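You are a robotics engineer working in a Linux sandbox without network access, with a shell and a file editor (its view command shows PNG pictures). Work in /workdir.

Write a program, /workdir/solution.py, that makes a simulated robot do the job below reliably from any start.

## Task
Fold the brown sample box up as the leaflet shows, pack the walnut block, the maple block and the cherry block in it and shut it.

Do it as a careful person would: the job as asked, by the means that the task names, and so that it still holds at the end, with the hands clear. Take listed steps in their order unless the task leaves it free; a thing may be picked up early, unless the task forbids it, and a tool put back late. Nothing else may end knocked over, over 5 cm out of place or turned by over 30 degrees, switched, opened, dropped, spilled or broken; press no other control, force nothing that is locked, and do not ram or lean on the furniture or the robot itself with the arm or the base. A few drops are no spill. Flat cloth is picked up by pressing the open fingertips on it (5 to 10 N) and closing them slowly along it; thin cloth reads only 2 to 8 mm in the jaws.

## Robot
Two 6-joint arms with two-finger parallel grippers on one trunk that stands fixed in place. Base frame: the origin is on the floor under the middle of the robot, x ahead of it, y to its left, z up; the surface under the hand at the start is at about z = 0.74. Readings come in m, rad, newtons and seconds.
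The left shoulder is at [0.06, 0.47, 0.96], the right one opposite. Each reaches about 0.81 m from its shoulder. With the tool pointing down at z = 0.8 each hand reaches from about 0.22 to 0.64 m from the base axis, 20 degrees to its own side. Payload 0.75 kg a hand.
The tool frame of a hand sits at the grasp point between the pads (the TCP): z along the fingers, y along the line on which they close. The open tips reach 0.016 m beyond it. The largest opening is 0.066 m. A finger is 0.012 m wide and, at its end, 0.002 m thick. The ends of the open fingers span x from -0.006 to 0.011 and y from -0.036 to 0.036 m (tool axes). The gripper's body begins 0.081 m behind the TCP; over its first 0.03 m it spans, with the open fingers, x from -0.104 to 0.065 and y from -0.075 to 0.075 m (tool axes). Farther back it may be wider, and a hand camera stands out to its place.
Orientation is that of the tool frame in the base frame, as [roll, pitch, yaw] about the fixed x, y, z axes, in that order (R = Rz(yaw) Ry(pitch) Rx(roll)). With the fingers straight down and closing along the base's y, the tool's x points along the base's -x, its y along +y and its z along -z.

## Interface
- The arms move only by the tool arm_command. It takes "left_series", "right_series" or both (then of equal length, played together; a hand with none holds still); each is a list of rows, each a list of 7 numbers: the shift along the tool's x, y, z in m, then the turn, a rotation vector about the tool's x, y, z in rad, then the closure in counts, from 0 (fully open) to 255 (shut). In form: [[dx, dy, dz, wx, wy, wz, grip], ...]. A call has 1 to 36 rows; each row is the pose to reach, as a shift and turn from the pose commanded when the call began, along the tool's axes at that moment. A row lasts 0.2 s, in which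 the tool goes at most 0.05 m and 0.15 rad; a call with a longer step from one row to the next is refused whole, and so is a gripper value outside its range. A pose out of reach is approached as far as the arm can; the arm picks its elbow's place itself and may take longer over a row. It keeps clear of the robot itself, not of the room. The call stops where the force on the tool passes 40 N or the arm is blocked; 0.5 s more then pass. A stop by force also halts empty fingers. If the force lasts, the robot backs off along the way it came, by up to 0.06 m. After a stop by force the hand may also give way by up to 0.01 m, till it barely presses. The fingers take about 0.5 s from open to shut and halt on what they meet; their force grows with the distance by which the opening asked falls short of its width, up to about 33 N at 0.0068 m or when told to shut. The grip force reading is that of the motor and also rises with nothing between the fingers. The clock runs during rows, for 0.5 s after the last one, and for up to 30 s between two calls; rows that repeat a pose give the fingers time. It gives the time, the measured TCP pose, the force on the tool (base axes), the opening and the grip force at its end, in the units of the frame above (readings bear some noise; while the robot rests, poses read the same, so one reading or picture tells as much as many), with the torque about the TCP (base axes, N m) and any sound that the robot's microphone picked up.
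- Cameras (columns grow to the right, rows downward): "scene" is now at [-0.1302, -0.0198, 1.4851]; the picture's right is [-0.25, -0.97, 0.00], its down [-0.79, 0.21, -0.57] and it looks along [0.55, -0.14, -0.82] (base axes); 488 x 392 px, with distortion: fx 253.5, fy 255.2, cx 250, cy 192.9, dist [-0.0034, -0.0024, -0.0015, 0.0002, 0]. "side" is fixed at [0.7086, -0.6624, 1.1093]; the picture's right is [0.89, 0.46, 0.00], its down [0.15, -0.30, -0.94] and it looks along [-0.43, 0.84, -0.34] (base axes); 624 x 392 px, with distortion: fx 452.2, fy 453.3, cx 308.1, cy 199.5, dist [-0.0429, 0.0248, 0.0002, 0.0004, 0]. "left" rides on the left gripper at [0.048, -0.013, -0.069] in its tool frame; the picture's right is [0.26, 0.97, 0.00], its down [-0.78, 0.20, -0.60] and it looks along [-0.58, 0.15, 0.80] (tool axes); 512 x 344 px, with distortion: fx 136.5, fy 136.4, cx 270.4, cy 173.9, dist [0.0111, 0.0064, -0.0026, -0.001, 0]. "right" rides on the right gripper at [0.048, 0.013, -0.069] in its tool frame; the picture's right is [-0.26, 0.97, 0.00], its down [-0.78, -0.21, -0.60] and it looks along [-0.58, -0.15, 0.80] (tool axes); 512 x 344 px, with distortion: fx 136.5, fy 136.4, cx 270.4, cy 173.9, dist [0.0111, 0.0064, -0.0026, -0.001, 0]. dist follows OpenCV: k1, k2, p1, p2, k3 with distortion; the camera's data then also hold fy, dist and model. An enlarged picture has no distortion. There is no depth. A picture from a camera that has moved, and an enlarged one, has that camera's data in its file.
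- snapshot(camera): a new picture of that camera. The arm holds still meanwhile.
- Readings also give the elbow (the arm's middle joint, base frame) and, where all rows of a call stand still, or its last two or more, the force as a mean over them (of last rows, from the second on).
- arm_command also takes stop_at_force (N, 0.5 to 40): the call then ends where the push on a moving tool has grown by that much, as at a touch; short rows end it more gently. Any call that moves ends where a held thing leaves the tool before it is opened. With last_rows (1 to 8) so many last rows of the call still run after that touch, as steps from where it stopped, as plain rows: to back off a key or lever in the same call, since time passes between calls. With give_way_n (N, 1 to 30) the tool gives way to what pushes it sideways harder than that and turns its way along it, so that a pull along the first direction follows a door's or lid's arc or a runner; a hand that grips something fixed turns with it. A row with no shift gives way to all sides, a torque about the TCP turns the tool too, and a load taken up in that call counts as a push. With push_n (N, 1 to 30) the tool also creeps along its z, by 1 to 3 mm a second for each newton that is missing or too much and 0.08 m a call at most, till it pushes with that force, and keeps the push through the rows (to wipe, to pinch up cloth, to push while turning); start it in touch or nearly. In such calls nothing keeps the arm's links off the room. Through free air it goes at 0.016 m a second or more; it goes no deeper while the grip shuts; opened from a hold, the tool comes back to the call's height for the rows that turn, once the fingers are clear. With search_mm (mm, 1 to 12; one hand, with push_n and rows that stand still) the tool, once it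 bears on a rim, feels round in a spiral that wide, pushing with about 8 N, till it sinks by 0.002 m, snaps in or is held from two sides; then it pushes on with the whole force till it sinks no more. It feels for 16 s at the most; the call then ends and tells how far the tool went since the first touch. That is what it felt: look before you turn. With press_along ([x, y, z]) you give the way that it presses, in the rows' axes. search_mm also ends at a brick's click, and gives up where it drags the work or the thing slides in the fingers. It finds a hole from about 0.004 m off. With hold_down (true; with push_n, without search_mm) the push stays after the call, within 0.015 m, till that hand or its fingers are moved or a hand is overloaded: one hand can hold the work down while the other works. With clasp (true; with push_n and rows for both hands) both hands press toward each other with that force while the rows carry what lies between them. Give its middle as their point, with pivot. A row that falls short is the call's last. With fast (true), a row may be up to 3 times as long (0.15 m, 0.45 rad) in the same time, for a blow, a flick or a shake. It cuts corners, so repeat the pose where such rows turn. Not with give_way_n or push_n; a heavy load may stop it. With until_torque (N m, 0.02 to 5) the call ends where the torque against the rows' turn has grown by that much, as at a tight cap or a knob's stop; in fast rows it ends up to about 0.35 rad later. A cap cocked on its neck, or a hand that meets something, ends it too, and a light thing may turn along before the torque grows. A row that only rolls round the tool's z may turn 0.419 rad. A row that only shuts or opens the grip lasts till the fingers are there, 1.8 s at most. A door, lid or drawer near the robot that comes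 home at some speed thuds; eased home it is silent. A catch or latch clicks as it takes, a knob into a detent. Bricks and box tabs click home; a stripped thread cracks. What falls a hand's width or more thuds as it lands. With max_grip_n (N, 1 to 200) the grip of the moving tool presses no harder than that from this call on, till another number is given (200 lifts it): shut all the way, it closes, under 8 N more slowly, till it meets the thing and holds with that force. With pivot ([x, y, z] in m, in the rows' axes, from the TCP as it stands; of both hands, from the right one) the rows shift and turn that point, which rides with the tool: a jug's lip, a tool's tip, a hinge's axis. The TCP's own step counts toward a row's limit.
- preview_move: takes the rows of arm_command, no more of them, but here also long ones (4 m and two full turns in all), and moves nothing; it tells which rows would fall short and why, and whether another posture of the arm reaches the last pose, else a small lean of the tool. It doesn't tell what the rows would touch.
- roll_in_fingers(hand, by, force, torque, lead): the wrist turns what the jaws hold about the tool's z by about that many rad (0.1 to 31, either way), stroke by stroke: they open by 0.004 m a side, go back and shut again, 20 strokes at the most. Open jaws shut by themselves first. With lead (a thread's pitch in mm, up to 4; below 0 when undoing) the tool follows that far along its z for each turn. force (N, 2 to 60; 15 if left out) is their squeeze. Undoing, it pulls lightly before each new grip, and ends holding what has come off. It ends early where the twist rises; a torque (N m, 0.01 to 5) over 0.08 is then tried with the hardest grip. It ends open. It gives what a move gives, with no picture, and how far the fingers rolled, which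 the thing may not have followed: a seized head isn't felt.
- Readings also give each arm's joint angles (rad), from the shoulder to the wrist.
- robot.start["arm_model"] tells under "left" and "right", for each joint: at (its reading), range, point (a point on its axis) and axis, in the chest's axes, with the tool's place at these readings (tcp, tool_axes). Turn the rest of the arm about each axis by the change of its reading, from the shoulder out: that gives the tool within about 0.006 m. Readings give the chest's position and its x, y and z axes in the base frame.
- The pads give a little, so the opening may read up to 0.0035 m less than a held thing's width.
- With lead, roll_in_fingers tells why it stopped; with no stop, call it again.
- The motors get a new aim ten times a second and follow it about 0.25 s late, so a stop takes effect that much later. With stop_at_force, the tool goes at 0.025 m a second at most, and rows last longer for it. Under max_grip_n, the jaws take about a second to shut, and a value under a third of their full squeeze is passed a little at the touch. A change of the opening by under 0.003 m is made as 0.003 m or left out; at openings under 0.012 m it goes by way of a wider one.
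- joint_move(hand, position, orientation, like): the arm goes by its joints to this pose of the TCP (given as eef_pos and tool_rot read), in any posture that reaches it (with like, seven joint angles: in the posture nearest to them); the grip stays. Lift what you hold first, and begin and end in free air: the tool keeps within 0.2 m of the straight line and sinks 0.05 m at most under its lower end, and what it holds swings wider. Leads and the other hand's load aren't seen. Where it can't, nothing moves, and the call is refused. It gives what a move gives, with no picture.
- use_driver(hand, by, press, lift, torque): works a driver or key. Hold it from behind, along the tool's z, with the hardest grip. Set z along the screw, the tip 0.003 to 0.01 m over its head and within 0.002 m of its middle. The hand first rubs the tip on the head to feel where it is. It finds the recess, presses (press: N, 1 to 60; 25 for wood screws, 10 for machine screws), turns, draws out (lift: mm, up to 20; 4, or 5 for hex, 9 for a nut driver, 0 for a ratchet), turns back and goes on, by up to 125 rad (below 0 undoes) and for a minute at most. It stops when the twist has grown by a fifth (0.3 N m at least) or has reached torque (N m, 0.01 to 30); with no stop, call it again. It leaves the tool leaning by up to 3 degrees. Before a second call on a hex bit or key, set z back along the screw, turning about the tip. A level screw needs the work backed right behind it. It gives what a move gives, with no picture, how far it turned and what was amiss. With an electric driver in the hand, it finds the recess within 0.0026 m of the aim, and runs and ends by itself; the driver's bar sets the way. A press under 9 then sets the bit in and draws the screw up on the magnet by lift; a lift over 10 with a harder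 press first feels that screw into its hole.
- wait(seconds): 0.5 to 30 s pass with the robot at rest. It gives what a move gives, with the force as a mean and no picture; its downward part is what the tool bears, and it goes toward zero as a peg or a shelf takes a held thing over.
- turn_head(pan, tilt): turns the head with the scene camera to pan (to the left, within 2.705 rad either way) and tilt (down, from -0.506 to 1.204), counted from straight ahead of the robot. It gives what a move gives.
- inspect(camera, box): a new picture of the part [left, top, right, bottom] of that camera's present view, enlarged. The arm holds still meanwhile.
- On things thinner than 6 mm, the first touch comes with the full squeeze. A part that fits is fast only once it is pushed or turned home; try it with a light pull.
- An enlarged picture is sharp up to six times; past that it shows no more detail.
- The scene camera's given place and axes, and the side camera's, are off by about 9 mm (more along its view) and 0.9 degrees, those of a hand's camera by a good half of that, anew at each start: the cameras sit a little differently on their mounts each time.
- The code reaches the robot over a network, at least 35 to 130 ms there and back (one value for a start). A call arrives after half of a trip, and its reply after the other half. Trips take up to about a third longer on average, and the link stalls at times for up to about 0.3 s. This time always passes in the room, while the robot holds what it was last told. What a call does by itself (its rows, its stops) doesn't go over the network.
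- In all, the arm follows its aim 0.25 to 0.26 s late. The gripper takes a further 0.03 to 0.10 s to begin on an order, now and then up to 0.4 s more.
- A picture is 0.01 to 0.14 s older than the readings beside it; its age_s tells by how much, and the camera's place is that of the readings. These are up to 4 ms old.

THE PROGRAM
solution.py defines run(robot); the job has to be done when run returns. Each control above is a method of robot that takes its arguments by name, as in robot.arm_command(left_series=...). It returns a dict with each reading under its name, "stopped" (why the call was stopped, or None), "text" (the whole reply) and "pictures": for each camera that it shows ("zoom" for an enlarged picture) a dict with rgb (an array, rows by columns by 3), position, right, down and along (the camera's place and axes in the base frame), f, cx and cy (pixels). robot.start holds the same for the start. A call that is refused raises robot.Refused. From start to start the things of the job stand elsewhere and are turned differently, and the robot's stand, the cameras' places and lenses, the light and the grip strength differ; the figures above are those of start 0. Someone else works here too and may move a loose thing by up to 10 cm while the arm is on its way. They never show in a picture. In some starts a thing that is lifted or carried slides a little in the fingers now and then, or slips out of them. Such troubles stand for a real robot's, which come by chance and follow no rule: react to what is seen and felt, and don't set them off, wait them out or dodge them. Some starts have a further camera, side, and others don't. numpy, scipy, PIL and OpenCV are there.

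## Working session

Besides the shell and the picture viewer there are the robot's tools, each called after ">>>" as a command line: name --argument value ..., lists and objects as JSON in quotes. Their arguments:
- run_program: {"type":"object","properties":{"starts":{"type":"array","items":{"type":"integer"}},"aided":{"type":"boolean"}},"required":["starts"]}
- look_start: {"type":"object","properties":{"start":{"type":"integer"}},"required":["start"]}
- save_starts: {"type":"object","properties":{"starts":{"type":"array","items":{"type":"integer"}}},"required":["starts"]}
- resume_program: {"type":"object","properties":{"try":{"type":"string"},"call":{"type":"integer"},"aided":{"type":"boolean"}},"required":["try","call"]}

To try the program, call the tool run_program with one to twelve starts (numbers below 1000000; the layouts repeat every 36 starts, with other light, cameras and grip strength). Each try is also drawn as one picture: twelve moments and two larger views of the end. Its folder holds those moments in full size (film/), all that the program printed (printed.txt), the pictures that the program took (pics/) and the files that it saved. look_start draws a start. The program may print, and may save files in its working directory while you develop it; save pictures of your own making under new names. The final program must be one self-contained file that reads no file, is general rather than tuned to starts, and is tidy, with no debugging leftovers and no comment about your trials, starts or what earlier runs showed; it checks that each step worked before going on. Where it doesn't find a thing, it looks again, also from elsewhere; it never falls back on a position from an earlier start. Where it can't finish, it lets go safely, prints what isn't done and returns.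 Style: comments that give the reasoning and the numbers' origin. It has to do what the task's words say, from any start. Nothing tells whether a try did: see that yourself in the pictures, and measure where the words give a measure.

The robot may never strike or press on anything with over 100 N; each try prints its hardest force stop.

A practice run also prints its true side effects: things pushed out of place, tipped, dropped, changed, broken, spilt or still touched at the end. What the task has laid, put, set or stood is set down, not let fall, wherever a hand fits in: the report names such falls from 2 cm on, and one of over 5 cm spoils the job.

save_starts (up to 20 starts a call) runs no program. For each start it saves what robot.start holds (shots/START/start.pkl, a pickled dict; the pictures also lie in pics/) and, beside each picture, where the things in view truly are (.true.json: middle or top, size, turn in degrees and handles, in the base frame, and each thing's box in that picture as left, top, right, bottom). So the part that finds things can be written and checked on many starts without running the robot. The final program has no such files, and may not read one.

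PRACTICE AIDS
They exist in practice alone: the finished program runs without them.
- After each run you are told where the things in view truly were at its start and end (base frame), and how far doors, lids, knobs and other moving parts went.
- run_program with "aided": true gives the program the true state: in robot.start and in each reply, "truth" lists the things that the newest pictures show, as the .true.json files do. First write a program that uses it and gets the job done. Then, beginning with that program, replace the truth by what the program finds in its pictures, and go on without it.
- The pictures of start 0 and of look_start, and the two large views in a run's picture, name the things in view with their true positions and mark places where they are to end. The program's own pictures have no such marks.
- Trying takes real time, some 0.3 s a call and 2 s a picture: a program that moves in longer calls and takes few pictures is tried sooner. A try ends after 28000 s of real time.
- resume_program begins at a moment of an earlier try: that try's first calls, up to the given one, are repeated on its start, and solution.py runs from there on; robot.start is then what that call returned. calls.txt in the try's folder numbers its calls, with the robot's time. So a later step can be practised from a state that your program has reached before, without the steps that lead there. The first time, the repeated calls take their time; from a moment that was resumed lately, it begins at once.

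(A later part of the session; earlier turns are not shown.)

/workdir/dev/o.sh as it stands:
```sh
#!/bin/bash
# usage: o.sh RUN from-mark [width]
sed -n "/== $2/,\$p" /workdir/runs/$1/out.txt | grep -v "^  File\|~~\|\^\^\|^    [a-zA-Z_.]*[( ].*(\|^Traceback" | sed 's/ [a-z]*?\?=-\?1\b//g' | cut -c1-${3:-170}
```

>>> run_program --starts '[36,37,38,40,43,44,46,47]' --aided true

```text
start 36: the program ran to its end; ended at 1371 s after 609 calls; force stops 0; side effects: none; picture: runs/058_start36/film.png
truly, at the start (base frame, m): brown sample box middle [0.28, 0.019, 0.741], turned -29.0 degrees; walnut block middle [0.555, 0.149, 0.749], turned -113.0 degrees; brown sample box inside top [0.28, 0.021, 0.743], turned -29.0 degrees; maple block middle [0.445, -0.095, 0.749], turned -111.0 degrees; cherry block middle [0.454, -0.217, 0.749], turned -141.0 degrees; brown sample box right front ear middle [0.319, -0.125, 0.741], turned to -0.0 degrees (shut 90.0, open 0.0); brown sample box back wall middle [0.33, 0.11, 0.741], turned to -0.0 degrees (shut 90.0, open 0.0); brown sample box lid middle [0.377, 0.197, 0.741], turned to 0.0 degrees (shut 90.0, open 0.0); brown sample box right back ear middle [0.421, 0.06, 0.741], turned to 0.0 degrees (shut 90.0, open 0.0); brown sample box left back ear middle [0.238, 0.16, 0.741], turned to 0.0 degrees (shut 90.0, open 0.0); brown sample box wall top middle [0.217, -0.095, 0.741], turned to -0.0 degrees (shut 90.0, open 0.0); brown sample box right side middle [0.371, -0.031, 0.741], turned to 0.0 degrees (shut 90.0, open 0.0); brown sample box front wall middle [0.229, -0.072, 0.741], turned to -0.0 degrees (shut 90.0, open 0.0); brown sample box inner wall middle [0.205, -0.117, 0.741], turned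 to 0.0 degrees (shut 90.0, open 0.0); brown sample box right lid wing middle [0.461, 0.155, 0.741], turned to 0.0 degrees (shut 90.0, open 0.0); brown sample box left lid wing middle [0.296, 0.245, 0.741], turned to 0.0 degrees (shut 90.0, open 0.0)
truly, at the end (base frame, m): brown sample box middle [0.389, -0.043, 0.741], turned 1.0 degrees; walnut block middle [0.386, 0.014, 0.752], turned 0.0 degrees; brown sample box inside top [0.389, -0.041, 0.743], turned 1.0 degrees; maple block middle [0.391, -0.029, 0.752], turned -180.0 degrees; cherry block middle [0.389, -0.076, 0.752], turned -179.0 degrees; brown sample box wall top middle [0.39, -0.122, 0.787], turned to 83.1 degrees (shut 90.0, open 0.0); brown sample box left front ear middle [0.338, -0.123, 0.763], turned to 89.6 degrees (shut 90.0, open 0.0); brown sample box front wall middle [0.39, -0.125, 0.764], turned to 89.4 degrees (shut 90.0, open 0.0); brown sample box inner wall middle [0.39, -0.118, 0.765], turned to 95.9 degrees (shut 90.0, open 0.0); brown sample box lid flap middle [0.39, -0.113, 0.765], turned to 85.9 degrees (shut 90.0, open 0.0); brown sample box right front ear middle [0.442, -0.121, 0.763], turned to 89.6 degrees (shut 90.0, open 0.0); brown sample box lid middle [0.389, -0.036, 0.785], turned to 93.8 degrees (shut 90.0, open 0.0); brown sample box left side middle [0.308, -0.045, 0.764], turned to 91.4 degrees (shut 90.0, open 0.0); brown sample box left lid wing middle [0.315, -0.04, 0.768], turned to 99.9 degrees (shut 90.0, open 0.0)
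truly, parts that move: brown sample box right front ear turns from 90 (shut) to 0 (open) degrees: -0 at the start, -27.9 to 163.4 on the way, 89.6 at the end; brown sample box back wall turns from 90 (shut) to 0 (open) degrees: -0 at the start, -3.5 to 90.6 on the way, 87.4 at the end; brown sample box lid turns from 90 (shut) to 0 (open) degrees: 0 at the start, -0.3 to 93.8 on the way, 93.8 at the end; brown sample box right back ear turns from 90 (shut) to 0 (open) degrees: 0 at the start, -27.9 to 165.8 on the way, 91.7 at the end; brown sample box left back ear turns from 90 (shut) to 0 (open) degrees: 0 at the start, -36.9 to 162.9 on the way, 90.9 at the end; brown sample box wall top turns from 90 (shut) to 0 (open) degrees: -0 at the start, -0 to 97.7 on the way, 83.1 at the end; brown sample box right side turns from 90 (shut) to 0 (open) degrees: 0 at the start, 0 to 146.3 on the way, 91.3 at the end; brown sample box front wall turns from 90 (shut) to 0 (open) degrees: -0 at the start, -0 to 90.7 on the way, 89.4 at the end
real s 1133 calls 609

start 37: the program ran to its end; ended at 1249 s after 547 calls; force stops 0; side effects: none; picture: runs/058_start37/film.png
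truly, at the start (base frame, m): brown sample box middle [0.334, -0.082, 0.741], turned 2.0 degrees; walnut block middle [0.494, 0.182, 0.749], turned 78.0 degrees; brown sample box inside top [0.334, -0.081, 0.743], turned 2.0 degrees; maple block middle [0.54, -0.078, 0.749], turned 50.0 degrees; cherry block middle [0.526, -0.229, 0.749], turned 152.0 degrees; brown sample box wall top middle [0.338, -0.212, 0.741], turned to -0.0 degrees (shut 90.0, open 0.0); brown sample box front wall middle [0.337, -0.187, 0.741], turned to -0.0 degrees (shut 90.0, open 0.0); brown sample box inner wall middle [0.339, -0.238, 0.741], turned to 0.0 degrees (shut 90.0, open 0.0); brown sample box right front ear middle [0.441, -0.186, 0.741], turned to -0.0 degrees (shut 90.0, open 0.0); brown sample box left front ear middle [0.233, -0.192, 0.741], turned to -0.0 degrees (shut 90.0, open 0.0); brown sample box right side middle [0.438, -0.079, 0.741], turned to 0.0 degrees (shut 90.0, open 0.0); brown sample box left side middle [0.23, -0.086, 0.741], turned to 0.0 degrees (shut 90.0, open 0.0); brown sample box back wall middle [0.33, 0.022, 0.741], turned to -0.0 degrees (shut 90.0, open 0.0); brown sample box left back ear middle [0.226, 0.018, 0.741], turned to 0.0 degrees (shut 90.0, open 0.0); brown sample box left lid wing middle [0.233, 0.121, 0.741], turned to 0.0 degrees (shut 90.0, open 0.0); brown sample box lid middle [0.327, 0.121, 0.741], turned to 0.0 degrees (shut 90.0, open 0.0)
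truly, at the end (base frame, m): brown sample box middle [0.383, -0.043, 0.741], turned 0.0 degrees; walnut block middle [0.383, 0.013, 0.752], turned 0.0 degrees; brown sample box inside top [0.383, -0.041, 0.743], turned 0.0 degrees; maple block middle [0.384, -0.031, 0.752], turned 180.0 degrees; cherry block middle [0.382, -0.077, 0.752], turned 179.0 degrees; brown sample box wall top middle [0.382, -0.122, 0.787], turned to 88.0 degrees (shut 90.0, open 0.0); brown sample box left front ear middle [0.33, -0.121, 0.763], turned to 89.6 degrees (shut 90.0, open 0.0); brown sample box front wall middle [0.382, -0.125, 0.764], turned to 89.4 degrees (shut 90.0, open 0.0); brown sample box inner wall middle [0.382, -0.118, 0.765], turned to 91.1 degrees (shut 90.0, open 0.0); brown sample box lid flap middle [0.382, -0.113, 0.765], turned to 85.8 degrees (shut 90.0, open 0.0); brown sample box right front ear middle [0.434, -0.122, 0.763], turned to 89.6 degrees (shut 90.0, open 0.0); brown sample box lid middle [0.383, -0.036, 0.785], turned to 93.9 degrees (shut 90.0, open 0.0); brown sample box left side middle [0.302, -0.043, 0.764], turned to 91.7 degrees (shut 90.0, open 0.0); brown sample box left lid wing middle [0.307, -0.038, 0.768], turned to 95.0 degrees (shut 90.0, open 0.0); brown sample box left back ear middle [0.328, 0.035, 0.763], turned to 91.0 degrees (shut 90.0, open 0.0); brown sample box back wall middle [0.383, 0.04, 0.764], turned to 87.4 degrees (shut 90.0, open 0.0)
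truly, parts that move: brown sample box wall top turns from 90 (shut) to 0 (open) degrees: -0 at the start, -0 to 98 on the way, 88 at the end; brown sample box front wall turns from 90 (shut) to 0 (open) degrees: -0 at the start, -0 to 90.7 on the way, 89.4 at the end; brown sample box inner wall turns from 90 (shut) to 0 (open) degrees: 0 at the start, 0 to 107.8 on the way, 91.1 at the end; brown sample box right front ear turns from 90 (shut) to 0 (open) degrees: -0 at the start, -22.3 to 163.9 on the way, 89.6 at the end; brown sample box left front ear turns from 90 (shut) to 0 (open) degrees: -0 at the start, -55.6 to 161.9 on the way, 89.6 at the end; brown sample box right side turns from 90 (shut) to 0 (open) degrees: 0 at the start, 0 to 143.9 on the way, 91.6 at the end; brown sample box left side turns from 90 (shut) to 0 (open) degrees: 0 at the start, 0 to 153.5 on the way, 91.7 at the end; brown sample box back wall turns from 90 (shut) to 0 (open) degrees: -0 at the start, -1.4 to 90.6 on the way, 87.4 at the end
real s 1029 calls 547

start 38: the program ran to its end; ended at 1510 s after 684 calls; force stops 4, the hardest at 48 N; side effects: none; picture: runs/058_start38/film.png
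truly, at the start (base frame, m): brown sample box middle [0.291, 0.064, 0.741], turned -10.0 degrees; walnut block middle [0.483, 0.154, 0.749], turned 69.0 degrees; brown sample box inside top [0.291, 0.066, 0.743], turned -10.0 degrees; maple block middle [0.591, 0.263, 0.749], turned -83.0 degrees; cherry block middle [0.485, -0.045, 0.749], turned 130.0 degrees; brown sample box right front ear middle [0.374, -0.06, 0.741], turned to -0.0 degrees (shut 90.0, open 0.0); brown sample box front wall middle [0.272, -0.039, 0.741], turned to -0.0 degrees (shut 90.0, open 0.0); brown sample box wall top middle [0.268, -0.064, 0.741], turned to -0.0 degrees (shut 90.0, open 0.0); brown sample box right side middle [0.394, 0.045, 0.741], turned to 0.0 degrees (shut 90.0, open 0.0); brown sample box inner wall middle [0.263, -0.089, 0.741], turned to 0.0 degrees (shut 90.0, open 0.0); brown sample box right lid wing middle [0.421, 0.25, 0.741], turned to 0.0 degrees (shut 90.0, open 0.0); brown sample box lid middle [0.327, 0.264, 0.741], turned to 0.0 degrees (shut 90.0, open 0.0); brown sample box left front ear middle [0.17, -0.022, 0.741], turned to -0.0 degrees (shut 90.0, open 0.0); brown sample box lid flap middle [0.344, 0.357, 0.741], turned to 0.0 degrees (shut 90.0, open 0.0); brown sample box back wall middle [0.31, 0.167, 0.741], turned to -0.0 degrees (shut 90.0, open 0.0); brown sample box right back ear middle [0.412, 0.148, 0.741], turned to 0.0 degrees (shut 90.0, open 0.0)
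truly, at the end (base frame, m): brown sample box middle [0.393, -0.027, 0.741], turned -1.0 degrees; walnut block middle [0.392, 0.031, 0.752], turned 179.0 degrees; brown sample box inside top [0.393, -0.025, 0.743], turned -1.0 degrees; maple block middle [0.392, -0.008, 0.752], turned -179.0 degrees; cherry block middle [0.392, -0.06, 0.752], turned -1.0 degrees; brown sample box wall top middle [0.391, -0.105, 0.786], turned to 93.8 degrees (shut 90.0, open 0.0); brown sample box left front ear middle [0.339, -0.104, 0.763], turned to 89.6 degrees (shut 90.0, open 0.0); brown sample box front wall middle [0.391, -0.108, 0.764], turned to 89.4 degrees (shut 90.0, open 0.0); brown sample box inner wall middle [0.392, -0.101, 0.764], turned to 85.3 degrees (shut 90.0, open 0.0); brown sample box lid flap middle [0.392, -0.097, 0.764], turned to 85.3 degrees (shut 90.0, open 0.0); brown sample box right front ear middle [0.444, -0.106, 0.763], turned to 89.6 degrees (shut 90.0, open 0.0); brown sample box left back ear middle [0.338, 0.052, 0.763], turned to 91.0 degrees (shut 90.0, open 0.0); brown sample box back wall middle [0.394, 0.056, 0.764], turned to 87.4 degrees (shut 90.0, open 0.0); brown sample box lid middle [0.393, -0.02, 0.784], turned to 94.3 degrees (shut 90.0, open 0.0)
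truly, parts that move: brown sample box right front ear turns from 90 (shut) to 0 (open) degrees: -0 at the start, -25.2 to 165.4 on the way, 89.6 at the end; brown sample box front wall turns from 90 (shut) to 0 (open) degrees: -0 at the start, -0.1 to 90.7 on the way, 89.4 at the end; brown sample box wall top turns from 90 (shut) to 0 (open) degrees: -0 at the start, -0 to 97.7 on the way, 93.8 at the end; brown sample box right side turns from 90 (shut) to 0 (open) degrees: 0 at the start, 0 to 145 on the way, 91.5 at the end; brown sample box inner wall turns from 90 (shut) to 0 (open) degrees: 0 at the start, 0 to 108.6 on the way, 85.3 at the end; brown sample box right lid wing turns from 90 (shut) to 0 (open) degrees: 0 at the start, 0 to 163.9 on the way, 96.7 at the end; brown sample box lid turns from 90 (shut) to 0 (open) degrees: 0 at the start, -0.3 to 94.3 on the way, 94.3 at the end; brown sample box left front ear turns from 90 (shut) to 0 (open) degrees: -0 at the start, -68.1 to 162 on the way, 89.6 at the end
real s 1220 calls 684

start 40: the program ran to its end; ended at 1296 s after 597 calls; force stops 0; side effects: none; picture: runs/058_start40/film.png
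truly, at the start (base frame, m): brown sample box middle [0.264, -0.061, 0.741], turned -15.0 degrees; walnut block middle [0.512, 0.217, 0.749], turned 42.0 degrees; brown sample box inside top [0.264, -0.059, 0.743], turned -15.0 degrees; maple block middle [0.496, 0.022, 0.749], turned 152.0 degrees; cherry block middle [0.481, -0.134, 0.749], turned 167.0 degrees; brown sample box right front ear middle [0.336, -0.191, 0.741], turned to -0.0 degrees (shut 90.0, open 0.0); brown sample box lid middle [0.318, 0.135, 0.741], turned to 0.0 degrees (shut 90.0, open 0.0); brown sample box front wall middle [0.236, -0.161, 0.741], turned to -0.0 degrees (shut 90.0, open 0.0); brown sample box right side middle [0.364, -0.088, 0.741], turned to 0.0 degrees (shut 90.0, open 0.0); brown sample box wall top middle [0.229, -0.186, 0.741], turned to -0.0 degrees (shut 90.0, open 0.0); brown sample box lid flap middle [0.343, 0.226, 0.741], turned to 0.0 degrees (shut 90.0, open 0.0); brown sample box inner wall middle [0.222, -0.211, 0.741], turned to 0.0 degrees (shut 90.0, open 0.0); brown sample box right lid wing middle [0.409, 0.113, 0.741], turned to 0.0 degrees (shut 90.0, open 0.0); brown sample box left lid wing middle [0.227, 0.163, 0.741], turned to 0.0 degrees (shut 90.0, open 0.0); brown sample box back wall middle [0.291, 0.04, 0.741], turned to -0.0 degrees (shut 90.0, open 0.0); brown sample box right back ear middle [0.391, 0.012, 0.741], turned to 0.0 degrees (shut 90.0, open 0.0)
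truly, at the end (base frame, m): brown sample box middle [0.386, -0.053, 0.741], turned 0.0 degrees; walnut block middle [0.388, 0.002, 0.752], turned 179.0 degrees; brown sample box inside top [0.386, -0.051, 0.743], turned 0.0 degrees; maple block middle [0.389, -0.04, 0.752], turned -1.0 degrees; cherry block middle [0.385, -0.086, 0.752], turned -180.0 degrees; brown sample box wall top middle [0.385, -0.131, 0.787], turned to 86.6 degrees (shut 90.0, open 0.0); brown sample box left front ear middle [0.333, -0.131, 0.763], turned to 89.6 degrees (shut 90.0, open 0.0); brown sample box front wall middle [0.385, -0.135, 0.764], turned to 89.4 degrees (shut 90.0, open 0.0); brown sample box inner wall middle [0.385, -0.128, 0.765], turned to 92.5 degrees (shut 90.0, open 0.0); brown sample box lid flap middle [0.385, -0.123, 0.767], turned to 86.5 degrees (shut 90.0, open 0.0); brown sample box right front ear middle [0.438, -0.131, 0.763], turned to 89.6 degrees (shut 90.0, open 0.0); brown sample box lid middle [0.386, -0.046, 0.786], turned to 93.2 degrees (shut 90.0, open 0.0); brown sample box left side middle [0.305, -0.053, 0.764], turned to 91.7 degrees (shut 90.0, open 0.0); brown sample box left lid wing middle [0.31, -0.049, 0.768], turned to 93.4 degrees (shut 90.0, open 0.0); brown sample box back wall middle [0.386, 0.03, 0.764], turned to 87.5 degrees (shut 90.0, open 0.0); brown sample box left back ear middle [0.33, 0.024, 0.763], turned to 92.9 degrees (shut 90.0, open 0.0)
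truly, parts that move: brown sample box right front ear turns from 90 (shut) to 0 (open) degrees: -0 at the start, -27.9 to 161.6 on the way, 89.6 at the end; brown sample box lid turns from 90 (shut) to 0 (open) degrees: 0 at the start, -0.3 to 93.2 on the way, 93.2 at the end; brown sample box front wall turns from 90 (shut) to 0 (open) degrees: -0 at the start, -0 to 90.7 on the way, 89.4 at the end; brown sample box right side turns from 90 (shut) to 0 (open) degrees: 0 at the start, 0 to 146.5 on the way, 91.6 at the end; brown sample box wall top turns from 90 (shut) to 0 (open) degrees: -0 at the start, -0 to 97.9 on the way, 86.6 at the end; brown sample box lid flap turns from 90 (shut) to 0 (open) degrees: 0 at the start, 0 to 134 on the way, 86.5 at the end; brown sample box inner wall turns from 90 (shut) to 0 (open) degrees: 0 at the start, 0 to 109.3 on the way, 92.5 at the end; brown sample box right lid wing turns from 90 (shut) to 0 (open) degrees: 0 at the start, 0 to 157.3 on the way, 92.5 at the end
real s 1079 calls 597

start 43: the program ran to its end; ended at 1361 s after 619 calls; force stops 1, the hardest at 40 N; side effects: none; picture: runs/058_start43/film.png
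truly, at the start (base frame, m): brown sample box middle [0.33, 0.088, 0.741], turned 9.0 degrees; walnut block middle [0.491, 0.333, 0.749], turned -2.0 degrees; brown sample box inside top [0.329, 0.09, 0.743], turned 9.0 degrees; maple block middle [0.527, 0.207, 0.749], turned -79.0 degrees; cherry block middle [0.539, 0.008, 0.749], turned -150.0 degrees; brown sample box right lid wing middle [0.39, 0.307, 0.741], turned to 0.0 degrees (shut 90.0, open 0.0); brown sample box lid middle [0.297, 0.289, 0.741], turned to 0.0 degrees (shut 90.0, open 0.0); brown sample box lid flap middle [0.282, 0.382, 0.741], turned to 0.0 degrees (shut 90.0, open 0.0); brown sample box right back ear middle [0.416, 0.207, 0.741], turned to 0.0 degrees (shut 90.0, open 0.0); brown sample box back wall middle [0.313, 0.191, 0.741], turned to -0.0 degrees (shut 90.0, open 0.0); brown sample box left lid wing middle [0.204, 0.277, 0.741], turned to 0.0 degrees (shut 90.0, open 0.0); brown sample box left front ear middle [0.244, -0.034, 0.741], turned to -0.0 degrees (shut 90.0, open 0.0); brown sample box wall top middle [0.35, -0.04, 0.741], turned to -0.0 degrees (shut 90.0, open 0.0); brown sample box front wall middle [0.346, -0.015, 0.741], turned to -0.0 degrees (shut 90.0, open 0.0); brown sample box inner wall middle [0.355, -0.065, 0.741], turned to 0.0 degrees (shut 90.0, open 0.0); brown sample box left side middle [0.227, 0.072, 0.741], turned to 0.0 degrees (shut 90.0, open 0.0)
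truly, at the end (base frame, m): brown sample box middle [0.386, -0.047, 0.741], turned 0.0 degrees; walnut block middle [0.385, 0.009, 0.752], turned 179.0 degrees; brown sample box inside top [0.386, -0.045, 0.743], turned 0.0 degrees; maple block middle [0.387, -0.032, 0.752], turned -2.0 degrees; cherry block middle [0.385, -0.08, 0.752], turned 179.0 degrees; brown sample box wall top middle [0.385, -0.125, 0.787], turned to 81.6 degrees (shut 90.0, open 0.0); brown sample box left front ear middle [0.333, -0.125, 0.763], turned to 89.6 degrees (shut 90.0, open 0.0); brown sample box front wall middle [0.385, -0.129, 0.764], turned to 89.4 degrees (shut 90.0, open 0.0); brown sample box inner wall middle [0.385, -0.121, 0.765], turned to 97.4 degrees (shut 90.0, open 0.0); brown sample box lid flap middle [0.385, -0.117, 0.769], turned to 86.9 degrees (shut 90.0, open 0.0); brown sample box right front ear middle [0.437, -0.125, 0.763], turned to 89.6 degrees (shut 90.0, open 0.0); brown sample box lid middle [0.386, -0.04, 0.787], turned to 92.7 degrees (shut 90.0, open 0.0); brown sample box left side middle [0.305, -0.046, 0.764], turned to 91.7 degrees (shut 90.0, open 0.0); brown sample box left lid wing middle [0.31, -0.042, 0.769], turned to 94.8 degrees (shut 90.0, open 0.0); brown sample box left back ear middle [0.331, 0.031, 0.763], turned to 90.9 degrees (shut 90.0, open 0.0); brown sample box back wall middle [0.386, 0.036, 0.764], turned to 87.3 degrees (shut 90.0, open 0.0)
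truly, parts that move: brown sample box right lid wing turns from 90 (shut) to 0 (open) degrees: 0 at the start, 0 to 158.7 on the way, 93.1 at the end; brown sample box lid turns from 90 (shut) to 0 (open) degrees: 0 at the start, -0.4 to 92.7 on the way, 92.7 at the end; brown sample box lid flap turns from 90 (shut) to 0 (open) degrees: 0 at the start, 0 to 135.2 on the way, 86.9 at the end; brown sample box right back ear turns from 90 (shut) to 0 (open) degrees: 0 at the start, -27 to 161.1 on the way, 91 at the end; brown sample box back wall turns from 90 (shut) to 0 (open) degrees: -0 at the start, -1.4 to 90.6 on the way, 87.3 at the end; brown sample box left lid wing turns from 90 (shut) to 0 (open) degrees: 0 at the start, 0 to 161 on the way, 94.8 at the end; brown sample box left front ear turns from 90 (shut) to 0 (open) degrees: -0 at the start, -57.5 to 165.5 on the way, 89.6 at the end; brown sample box wall top turns from 90 (shut) to 0 (open) degrees: -0 at the start, -0 to 98.1 on the way, 81.6 at the end
real s 1133 calls 619

start 44: the program ran to its end; ended at 1412 s after 641 calls; force stops 0; side effects: none; picture: runs/058_start44/film.png
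truly, at the start (base frame, m): brown sample box middle [0.295, -0.061, 0.741], turned 22.0 degrees; walnut block middle [0.485, 0.214, 0.749], turned 110.0 degrees; brown sample box inside top [0.294, -0.059, 0.743], turned 22.0 degrees; maple block middle [0.535, 0.028, 0.749], turned -162.0 degrees; cherry block middle [0.531, -0.069, 0.749], turned 8.0 degrees; brown sample box right lid wing middle [0.303, 0.166, 0.741], turned to 0.0 degrees (shut 90.0, open 0.0); brown sample box right back ear middle [0.352, 0.075, 0.741], turned to 0.0 degrees (shut 90.0, open 0.0); brown sample box front wall middle [0.335, -0.157, 0.741], turned to -0.0 degrees (shut 90.0, open 0.0); brown sample box wall top middle [0.345, -0.181, 0.741], turned to -0.0 degrees (shut 90.0, open 0.0); brown sample box inner wall middle [0.355, -0.205, 0.741], turned to 0.0 degrees (shut 90.0, open 0.0); brown sample box right front ear middle [0.432, -0.12, 0.741], turned to -0.0 degrees (shut 90.0, open 0.0); brown sample box right side middle [0.391, -0.021, 0.741], turned to 0.0 degrees (shut 90.0, open 0.0); brown sample box left front ear middle [0.24, -0.199, 0.741], turned to -0.0 degrees (shut 90.0, open 0.0); brown sample box lid middle [0.217, 0.127, 0.741], turned to -0.0 degrees (shut 90.0, open 0.0); brown sample box left side middle [0.199, -0.101, 0.741], turned to 0.0 degrees (shut 90.0, open 0.0); brown sample box back wall middle [0.255, 0.035, 0.741], turned to -0.0 degrees (shut 90.0, open 0.0)
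truly, at the end (base frame, m): brown sample box middle [0.386, -0.039, 0.741], turned 1.0 degrees; walnut block middle [0.386, 0.019, 0.752], turned 1.0 degrees; brown sample box inside top [0.386, -0.037, 0.743], turned 1.0 degrees; maple block middle [0.387, -0.024, 0.752], turned -179.0 degrees; cherry block middle [0.386, -0.071, 0.752], turned 1.0 degrees; brown sample box wall top middle [0.387, -0.118, 0.787], turned to 82.0 degrees (shut 90.0, open 0.0); brown sample box left front ear middle [0.335, -0.118, 0.763], turned to 89.6 degrees (shut 90.0, open 0.0); brown sample box front wall middle [0.387, -0.121, 0.764], turned to 89.4 degrees (shut 90.0, open 0.0); brown sample box inner wall middle [0.387, -0.114, 0.765], turned to 97.0 degrees (shut 90.0, open 0.0); brown sample box lid flap middle [0.387, -0.109, 0.767], turned to 86.4 degrees (shut 90.0, open 0.0); brown sample box right front ear middle [0.439, -0.117, 0.763], turned to 89.6 degrees (shut 90.0, open 0.0); brown sample box lid middle [0.386, -0.032, 0.786], turned to 93.2 degrees (shut 90.0, open 0.0); brown sample box left side middle [0.305, -0.04, 0.764], turned to 91.7 degrees (shut 90.0, open 0.0); brown sample box left lid wing middle [0.31, -0.036, 0.769], turned to 94.1 degrees (shut 90.0, open 0.0); brown sample box left back ear middle [0.33, 0.038, 0.763], turned to 91.0 degrees (shut 90.0, open 0.0); brown sample box back wall middle [0.385, 0.044, 0.764], turned to 87.3 degrees (shut 90.0, open 0.0)
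truly, parts that move: brown sample box right lid wing turns from 90 (shut) to 0 (open) degrees: 0 at the start, 0 to 162.5 on the way, 95.9 at the end; brown sample box right back ear turns from 90 (shut) to 0 (open) degrees: 0 at the start, -26 to 161.5 on the way, 90.6 at the end; brown sample box front wall turns from 90 (shut) to 0 (open) degrees: -0 at the start, -0 to 90.7 on the way, 89.4 at the end; brown sample box wall top turns from 90 (shut) to 0 (open) degrees: -0 at the start, -0 to 97.5 on the way, 82 at the end; brown sample box inner wall turns from 90 (shut) to 0 (open) degrees: 0 at the start, 0 to 109.8 on the way, 97 at the end; brown sample box right front ear turns from 90 (shut) to 0 (open) degrees: -0 at the start, -26.1 to 161.7 on the way, 89.6 at the end; brown sample box right side turns from 90 (shut) to 0 (open) degrees: 0 at the start, 0 to 145.3 on the way, 91.6 at the end; brown sample box left front ear turns from 90 (shut) to 0 (open) degrees: -0 at the start, -55.5 to 163.5 on the way, 89.6 at the end
real s 1160 calls 641

start 46: the program ran to its end; ended at 1800 s after 838 calls; force stops 1, the hardest at 40 N; side effects: none; picture: runs/058_start46/film.png
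truly, at the start (base frame, m): brown sample box middle [0.298, 0.118, 0.741], turned 10.0 degrees; walnut block middle [0.491, 0.189, 0.749], turned 42.0 degrees; brown sample box inside top [0.297, 0.12, 0.743], turned 10.0 degrees; maple block middle [0.522, 0.017, 0.749], turned 81.0 degrees; cherry block middle [0.469, -0.121, 0.749], turned 111.0 degrees; brown sample box right back ear middle [0.381, 0.239, 0.741], turned to 0.0 degrees (shut 90.0, open 0.0); brown sample box right side middle [0.4, 0.137, 0.741], turned to 0.0 degrees (shut 90.0, open 0.0); brown sample box right lid wing middle [0.354, 0.338, 0.741], turned to 0.0 degrees (shut 90.0, open 0.0); brown sample box back wall middle [0.279, 0.221, 0.741], turned to -0.0 degrees (shut 90.0, open 0.0); brown sample box inner wall middle [0.325, -0.035, 0.741], turned to 0.0 degrees (shut 90.0, open 0.0); brown sample box wall top middle [0.321, -0.01, 0.741], turned to -0.0 degrees (shut 90.0, open 0.0); brown sample box lid middle [0.261, 0.319, 0.741], turned to 0.0 degrees (shut 90.0, open 0.0); brown sample box front wall middle [0.316, 0.016, 0.741], turned to -0.0 degrees (shut 90.0, open 0.0); brown sample box right front ear middle [0.419, 0.032, 0.741], turned to -0.0 degrees (shut 90.0, open 0.0); brown sample box left front ear middle [0.214, -0.005, 0.741], turned to -0.0 degrees (shut 90.0, open 0.0); brown sample box lid flap middle [0.245, 0.411, 0.741], turned to 0.0 degrees (shut 90.0, open 0.0)
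truly, at the end (base frame, m): brown sample box middle [0.388, -0.049, 0.741], turned 1.0 degrees; walnut block middle [0.388, -0.002, 0.752], turned -178.0 degrees; brown sample box inside top [0.388, -0.047, 0.743], turned 1.0 degrees; maple block middle [0.391, -0.039, 0.752], turned 2.0 degrees; cherry block middle [0.387, -0.08, 0.752], turned 0.0 degrees; brown sample box wall top middle [0.389, -0.127, 0.787], turned to 87.4 degrees (shut 90.0, open 0.0); brown sample box lid flap middle [0.389, -0.118, 0.787], turned to 90.3 degrees (shut 90.0, open 0.0); brown sample box left front ear middle [0.336, -0.128, 0.764], turned to 89.6 degrees (shut 90.0, open 0.0); brown sample box front wall middle [0.389, -0.13, 0.764], turned to 89.3 degrees (shut 90.0, open 0.0); brown sample box inner wall middle [0.389, -0.123, 0.765], turned to 91.7 degrees (shut 90.0, open 0.0); brown sample box right front ear middle [0.441, -0.126, 0.763], turned to 89.6 degrees (shut 90.0, open 0.0); brown sample box left lid wing middle [0.294, -0.045, 0.798], turned to -7.6 degrees (shut 90.0, open 0.0); brown sample box lid middle [0.388, -0.04, 0.796], turned to 86.5 degrees (shut 90.0, open 0.0); brown sample box left side middle [0.306, -0.05, 0.764], turned to 89.1 degrees (shut 90.0, open 0.0); brown sample box back wall middle [0.386, 0.034, 0.764], turned to 86.6 degrees (shut 90.0, open 0.0)
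truly, parts that move: brown sample box right back ear turns from 90 (shut) to 0 (open) degrees: 0 at the start, -27.9 to 160.7 on the way, 89.5 at the end; brown sample box right side turns from 90 (shut) to 0 (open) degrees: 0 at the start, 0 to 146.4 on the way, 91.6 at the end; brown sample box right lid wing turns from 90 (shut) to 0 (open) degrees: 0 at the start, 0 to 158.6 on the way, 91.6 at the end; brown sample box back wall turns from 90 (shut) to 0 (open) degrees: -0 at the start, -3.6 to 90.8 on the way, 86.6 at the end; brown sample box inner wall turns from 90 (shut) to 0 (open) degrees: 0 at the start, 0 to 108.5 on the way, 91.7 at the end; brown sample box wall top turns from 90 (shut) to 0 (open) degrees: -0 at the start, -0 to 97.6 on the way, 87.4 at the end; brown sample box lid turns from 90 (shut) to 0 (open) degrees: 0 at the start, -0.3 to 92.8 on the way, 86.5 at the end; brown sample box front wall turns from 90 (shut) to 0 (open) degrees: -0 at the start, -0 to 90.7 on the way, 89.3 at the end
real s 1477 calls 838

start 47: the program ran to its end; ended at 1347 s after 607 calls; force stops 0; side effects: none; picture: runs/058_start47/film.png
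truly, at the start (base frame, m): brown sample box middle [0.344, 0.081, 0.741], turned -6.0 degrees; walnut block middle [0.532, 0.178, 0.749], turned -61.0 degrees; brown sample box inside top [0.344, 0.083, 0.743], turned -6.0 degrees; maple block middle [0.558, 0.007, 0.749], turned -42.0 degrees; cherry block middle [0.516, -0.171, 0.749], turned 30.0 degrees; brown sample box inner wall middle [0.328, -0.073, 0.741], turned to 0.0 degrees (shut 90.0, open 0.0); brown sample box wall top middle [0.33, -0.048, 0.741], turned to -0.0 degrees (shut 90.0, open 0.0); brown sample box right front ear middle [0.436, -0.036, 0.741], turned to -0.0 degrees (shut 90.0, open 0.0); brown sample box front wall middle [0.333, -0.022, 0.741], turned to -0.0 degrees (shut 90.0, open 0.0); brown sample box back wall middle [0.355, 0.185, 0.741], turned to -0.0 degrees (shut 90.0, open 0.0); brown sample box left back ear middle [0.252, 0.195, 0.741], turned to 0.0 degrees (shut 90.0, open 0.0); brown sample box left side middle [0.24, 0.092, 0.741], turned to 0.0 degrees (shut 90.0, open 0.0); brown sample box left front ear middle [0.229, -0.014, 0.741], turned to -0.0 degrees (shut 90.0, open 0.0); brown sample box right side middle [0.448, 0.07, 0.741], turned to 0.0 degrees (shut 90.0, open 0.0); brown sample box right back ear middle [0.458, 0.174, 0.741], turned to 0.0 degrees (shut 90.0, open 0.0); brown sample box lid middle [0.365, 0.284, 0.741], turned to 0.0 degrees (shut 90.0, open 0.0)
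truly, at the end (base frame, m): brown sample box middle [0.391, -0.047, 0.741], turned 0.0 degrees; walnut block middle [0.39, 0.008, 0.752], turned -1.0 degrees; brown sample box inside top [0.391, -0.045, 0.743], turned 0.0 degrees; maple block middle [0.392, -0.032, 0.752], turned -2.0 degrees; cherry block middle [0.389, -0.081, 0.752], turned -1.0 degrees; brown sample box wall top middle [0.39, -0.126, 0.787], turned to 82.3 degrees (shut 90.0, open 0.0); brown sample box left front ear middle [0.338, -0.125, 0.763], turned to 89.6 degrees (shut 90.0, open 0.0); brown sample box front wall middle [0.39, -0.129, 0.764], turned to 89.4 degrees (shut 90.0, open 0.0); brown sample box inner wall middle [0.391, -0.122, 0.765], turned to 96.7 degrees (shut 90.0, open 0.0); brown sample box lid flap middle [0.391, -0.117, 0.763], turned to 85.5 degrees (shut 90.0, open 0.0); brown sample box right front ear middle [0.443, -0.126, 0.763], turned to 89.6 degrees (shut 90.0, open 0.0); brown sample box lid middle [0.391, -0.04, 0.784], turned to 94.3 degrees (shut 90.0, open 0.0); brown sample box left side middle [0.31, -0.047, 0.764], turned to 91.7 degrees (shut 90.0, open 0.0); brown sample box left lid wing middle [0.316, -0.042, 0.767], turned to 98.0 degrees (shut 90.0, open 0.0); brown sample box back wall middle [0.392, 0.035, 0.764], turned to 87.7 degrees (shut 90.0, open 0.0); brown sample box left back ear middle [0.336, 0.03, 0.763], turned to 92.9 degrees (shut 90.0, open 0.0)
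truly, parts that move: brown sample box inner wall turns from 90 (shut) to 0 (open) degrees: 0 at the start, 0 to 109.6 on the way, 96.7 at the end; brown sample box wall top turns from 90 (shut) to 0 (open) degrees: -0 at the start, -0 to 97.8 on the way, 82.3 at the end; brown sample box right front ear turns from 90 (shut) to 0 (open) degrees: -0 at the start, -26.7 to 164 on the way, 89.6 at the end; brown sample box front wall turns from 90 (shut) to 0 (open) degrees: -0 at the start, -0 to 90.7 on the way, 89.4 at the end; brown sample box back wall turns from 90 (shut) to 0 (open) degrees: -0 at the start, -2.9 to 90.7 on the way, 87.7 at the end; brown sample box left back ear turns from 90 (shut) to 0 (open) degrees: 0 at the start, -63.8 to 163.9 on the way, 92.9 at the end; brown sample box left side turns from 90 (shut) to 0 (open) degrees: 0 at the start, 0 to 156 on the way, 91.7 at the end; brown sample box left front ear turns from 90 (shut) to 0 (open) degrees: -0 at the start, -63.8 to 159.7 on the way, 89.6 at the end
real s 1109 calls 607
```

```bash
cd /workdir && dev/o.sh 058_start46 back_wall 150 | grep -v "hover\|blocks\|MARK"; echo; grep -h "setback\|  !" runs/058_start38/out.txt runs/058_start43/out.txt | cut -c1-200; for r in runs/058*; do echo $r $(grep -o " [nf]W=[-0-9/]*\|down [0-9]* [-0-9]* -> [-0-9]*" $r/out.txt | sed 's/down [0-9]* /d/; s/ -> />/'); done
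```

```text
== back_wall
    look 480 settle  moved 2 err -0.4 -0.3 -0.1  cpu 0.1
    look 492 until  moved 6 err 0.1 -0.0 0.1 bw=10/11/-0 cpu 1.8
    look 504 until  moved 1 err 0.3 0.4 0.1 bw=41/41 lid=6/5 cpu 2.0
== lay_lid_back
    look 514 lay_lid_back  moved 1 err 0.4 0.2 0.1 bw=-0/2 lid=4/2 cpu 1.5
== wings
    look 526 until  moved 2 err -0.5 0.7 -0.5 nW=11/8 cpu 0.3
    look 538 until  moved 5 err -0.3 -0.5 -0.3 wt=92/84 fW=7/8 cpu 0.5
      down 541 7 -> 7
    look 556 until  moved 8 err -0.5 -0.2 -0.4 nW=86/86 cpu 0.9
    look 571 until  moved 9 err -0.8 -0.4 -0.2 fW=95/93 cpu 1.0
      down 574 95 -> 95
== flap
    look 583 settle  moved 2 err -0.2 0.2 -0.2  cpu 0.2
    look 595 until  moved 7 err -0.4 -0.7 0.2 wt=91/83 flap=7/8 cpu 0.7
    look 609 until  moved 4 err -0.9 -0.1 -0.2 wt=91/83 flap=67/66 cpu 0.5
== lid_up
    look 618 settle  moved 2 err -0.3 -0.4 -0.5 wt=91/83 cpu 0.2
    look 630 until  moved 1 err -0.4 0.1 -0.4 wt=92/83 bw=-0/0 lid=4/3 cpu 1.5
    look 642 until  moved 2 err -0.1 -0.2 -0.1 wt=91/83 bw=-0/0 lid=3/3 cpu 1.6
    look 654 until  moved 1 err 0.4 -0.3 -0.1 wt=90/83 bw=2/3 lid=3/4 cpu 1.6
    look 665 until  moved 6 err 0.8 -1.2 -0.2 bw=40/41 lid=7/5 cpu 2.0
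== pack
    look 675 settle  moved 2 err 0.3 0.1 -0.1  cpu 0.2
setback: the maple block is not in the fingers
== shut
    look 764 shut  moved 19 err -0.1 0.1 -0.4 bw=49/47 lid=21/22 flap=65/74 nW=86/76 cpu 2.2
    look 782 shut  moved 27 err 0.3 0.8 0.1 bw=48/57 lid=21/22 nW=86/75 cpu 2.5
    look 791 settle  moved 4 err -0.4 0.4 -0.1 nW=86/75 cpu 0.2
  ! 800 shut ['stopped in row 15 (left hand): the force on the tool passed its limit at 40 N (the readings are from after the stop); the commanded pos
setback: stopped in row 15 (left hand): the force on the tool passed its limit at 40 N (the readings are from after the stop); the commanded pose is n
    look 811 shut  moved 32 err 0.4 -0.1 0.2 bw=47/45 lid=35/36 nW=86/38 cpu 4.0
    look 820 settle  moved 6 err -0.7 1.5 -0.1 nW=86/38 cpu 0.6
    look 838 shut  moved 9 err -0.5 2.0 0.2 bw=90/87 lid=83/86 cpu 1.6
<run_path>.Trouble: the lid does not stay shut

  ! 344 front_roll ['heard: click, click']
  ! 401 wings ['stopped in row 6 (left hand): the force on the tool passed its limit at 48 N (the readings are from after the stop); the commanded pose is now the measured one']
setback: stopped in row 6 (left hand): the force on the tool passed its limit at 48 N (the readings are from after the stop); the commanded pose is now the measured one
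  ! 414 wings ['stopped in row 9 (left hand): the force on the tool passed its limit at 40 N (the readings are from after the stop); the commanded pose is now the measured one']
setback: stopped in row 9 (left hand): the force on the tool passed its limit at 40 N (the readings are from after the stop); the commanded pose is now the measured one
  ! 436 wings ['stopped in row 9 (left hand): the force on the tool passed its limit at 40 N (the readings are from after the stop); the commanded pose is now the measured one']
setback: stopped in row 9 (left hand): the force on the tool passed its limit at 40 N (the readings are from after the stop); the commanded pose is now the measured one
  ! 542 flap ['stopped in row 9 (left hand): the force on the tool passed its limit at 40 N (the readings are from after the stop); the commanded pose is now the measured one']
setback: stopped in row 9 (left hand): the force on the tool passed its limit at 40 N (the readings are from after the stop); the commanded pose is now the measured one
  ! 104 clear_table ['stopped in row 6 (left hand): the held thing left the tool; the commanded pose is now the measured one']
setback: stopped in row 6 (left hand): the held thing left the tool; the commanded pose is now the measured one
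  ! 336 front_roll ['heard: click, click']
  ! 414 wings ['stopped in row 9 (right hand): the force on the tool passed its limit at 40 N (the readings are from after the stop); the commanded pose is now the measured one']
setback: stopped in row 9 (right hand): the force on the tool passed its limit at 40 N (the readings are from after the stop); the commanded pose is now the measured one
runs/058_start36 d9>9 d-4>87 nW=10/8 fW=8/8 d8>8 nW=81/81 nW=101/101 fW=98/97 d98>98
runs/058_start37 d8>8 d-6>87 nW=10/7 fW=75/8 d75>6 nW=96/96 fW=95/94 d95>95
runs/058_start38 d9>9 d89>89 nW=3/1 fW=-0/-0 d-0>-0 fW=0/0 d0>0 fW=8/8 d8>8 nW=1/0 nW=9/7 nW=92/93 fW=98/97 d98>98
runs/058_start40 d9>9 d89>89 nW=9/8 fW=7/7 d7>7 nW=94/95 fW=94/93 d94>94
runs/058_start43 d9>9 d90>90 nW=9/7 fW=74/7 d74>6 nW=11/8 nW=11/8 nW=94/95 fW=95/93 d95>95
runs/058_start44 d9>9 d90>90 nW=10/7 fW=74/8 d74>7 nW=94/94 fW=98/96 d98>98
runs/058_start46 d7>7 d90>90 nW=11/8 fW=7/8 d7>7 nW=86/86 fW=95/93 d95>95 nW=86/76 nW=86/75 nW=86/75 nW=86/38 nW=86/38
runs/058_start47 d9>9 d-4>88 nW=10/8 fW=7/8 d7>7 nW=42/42 nW=99/99 fW=92/90 d92>92
```

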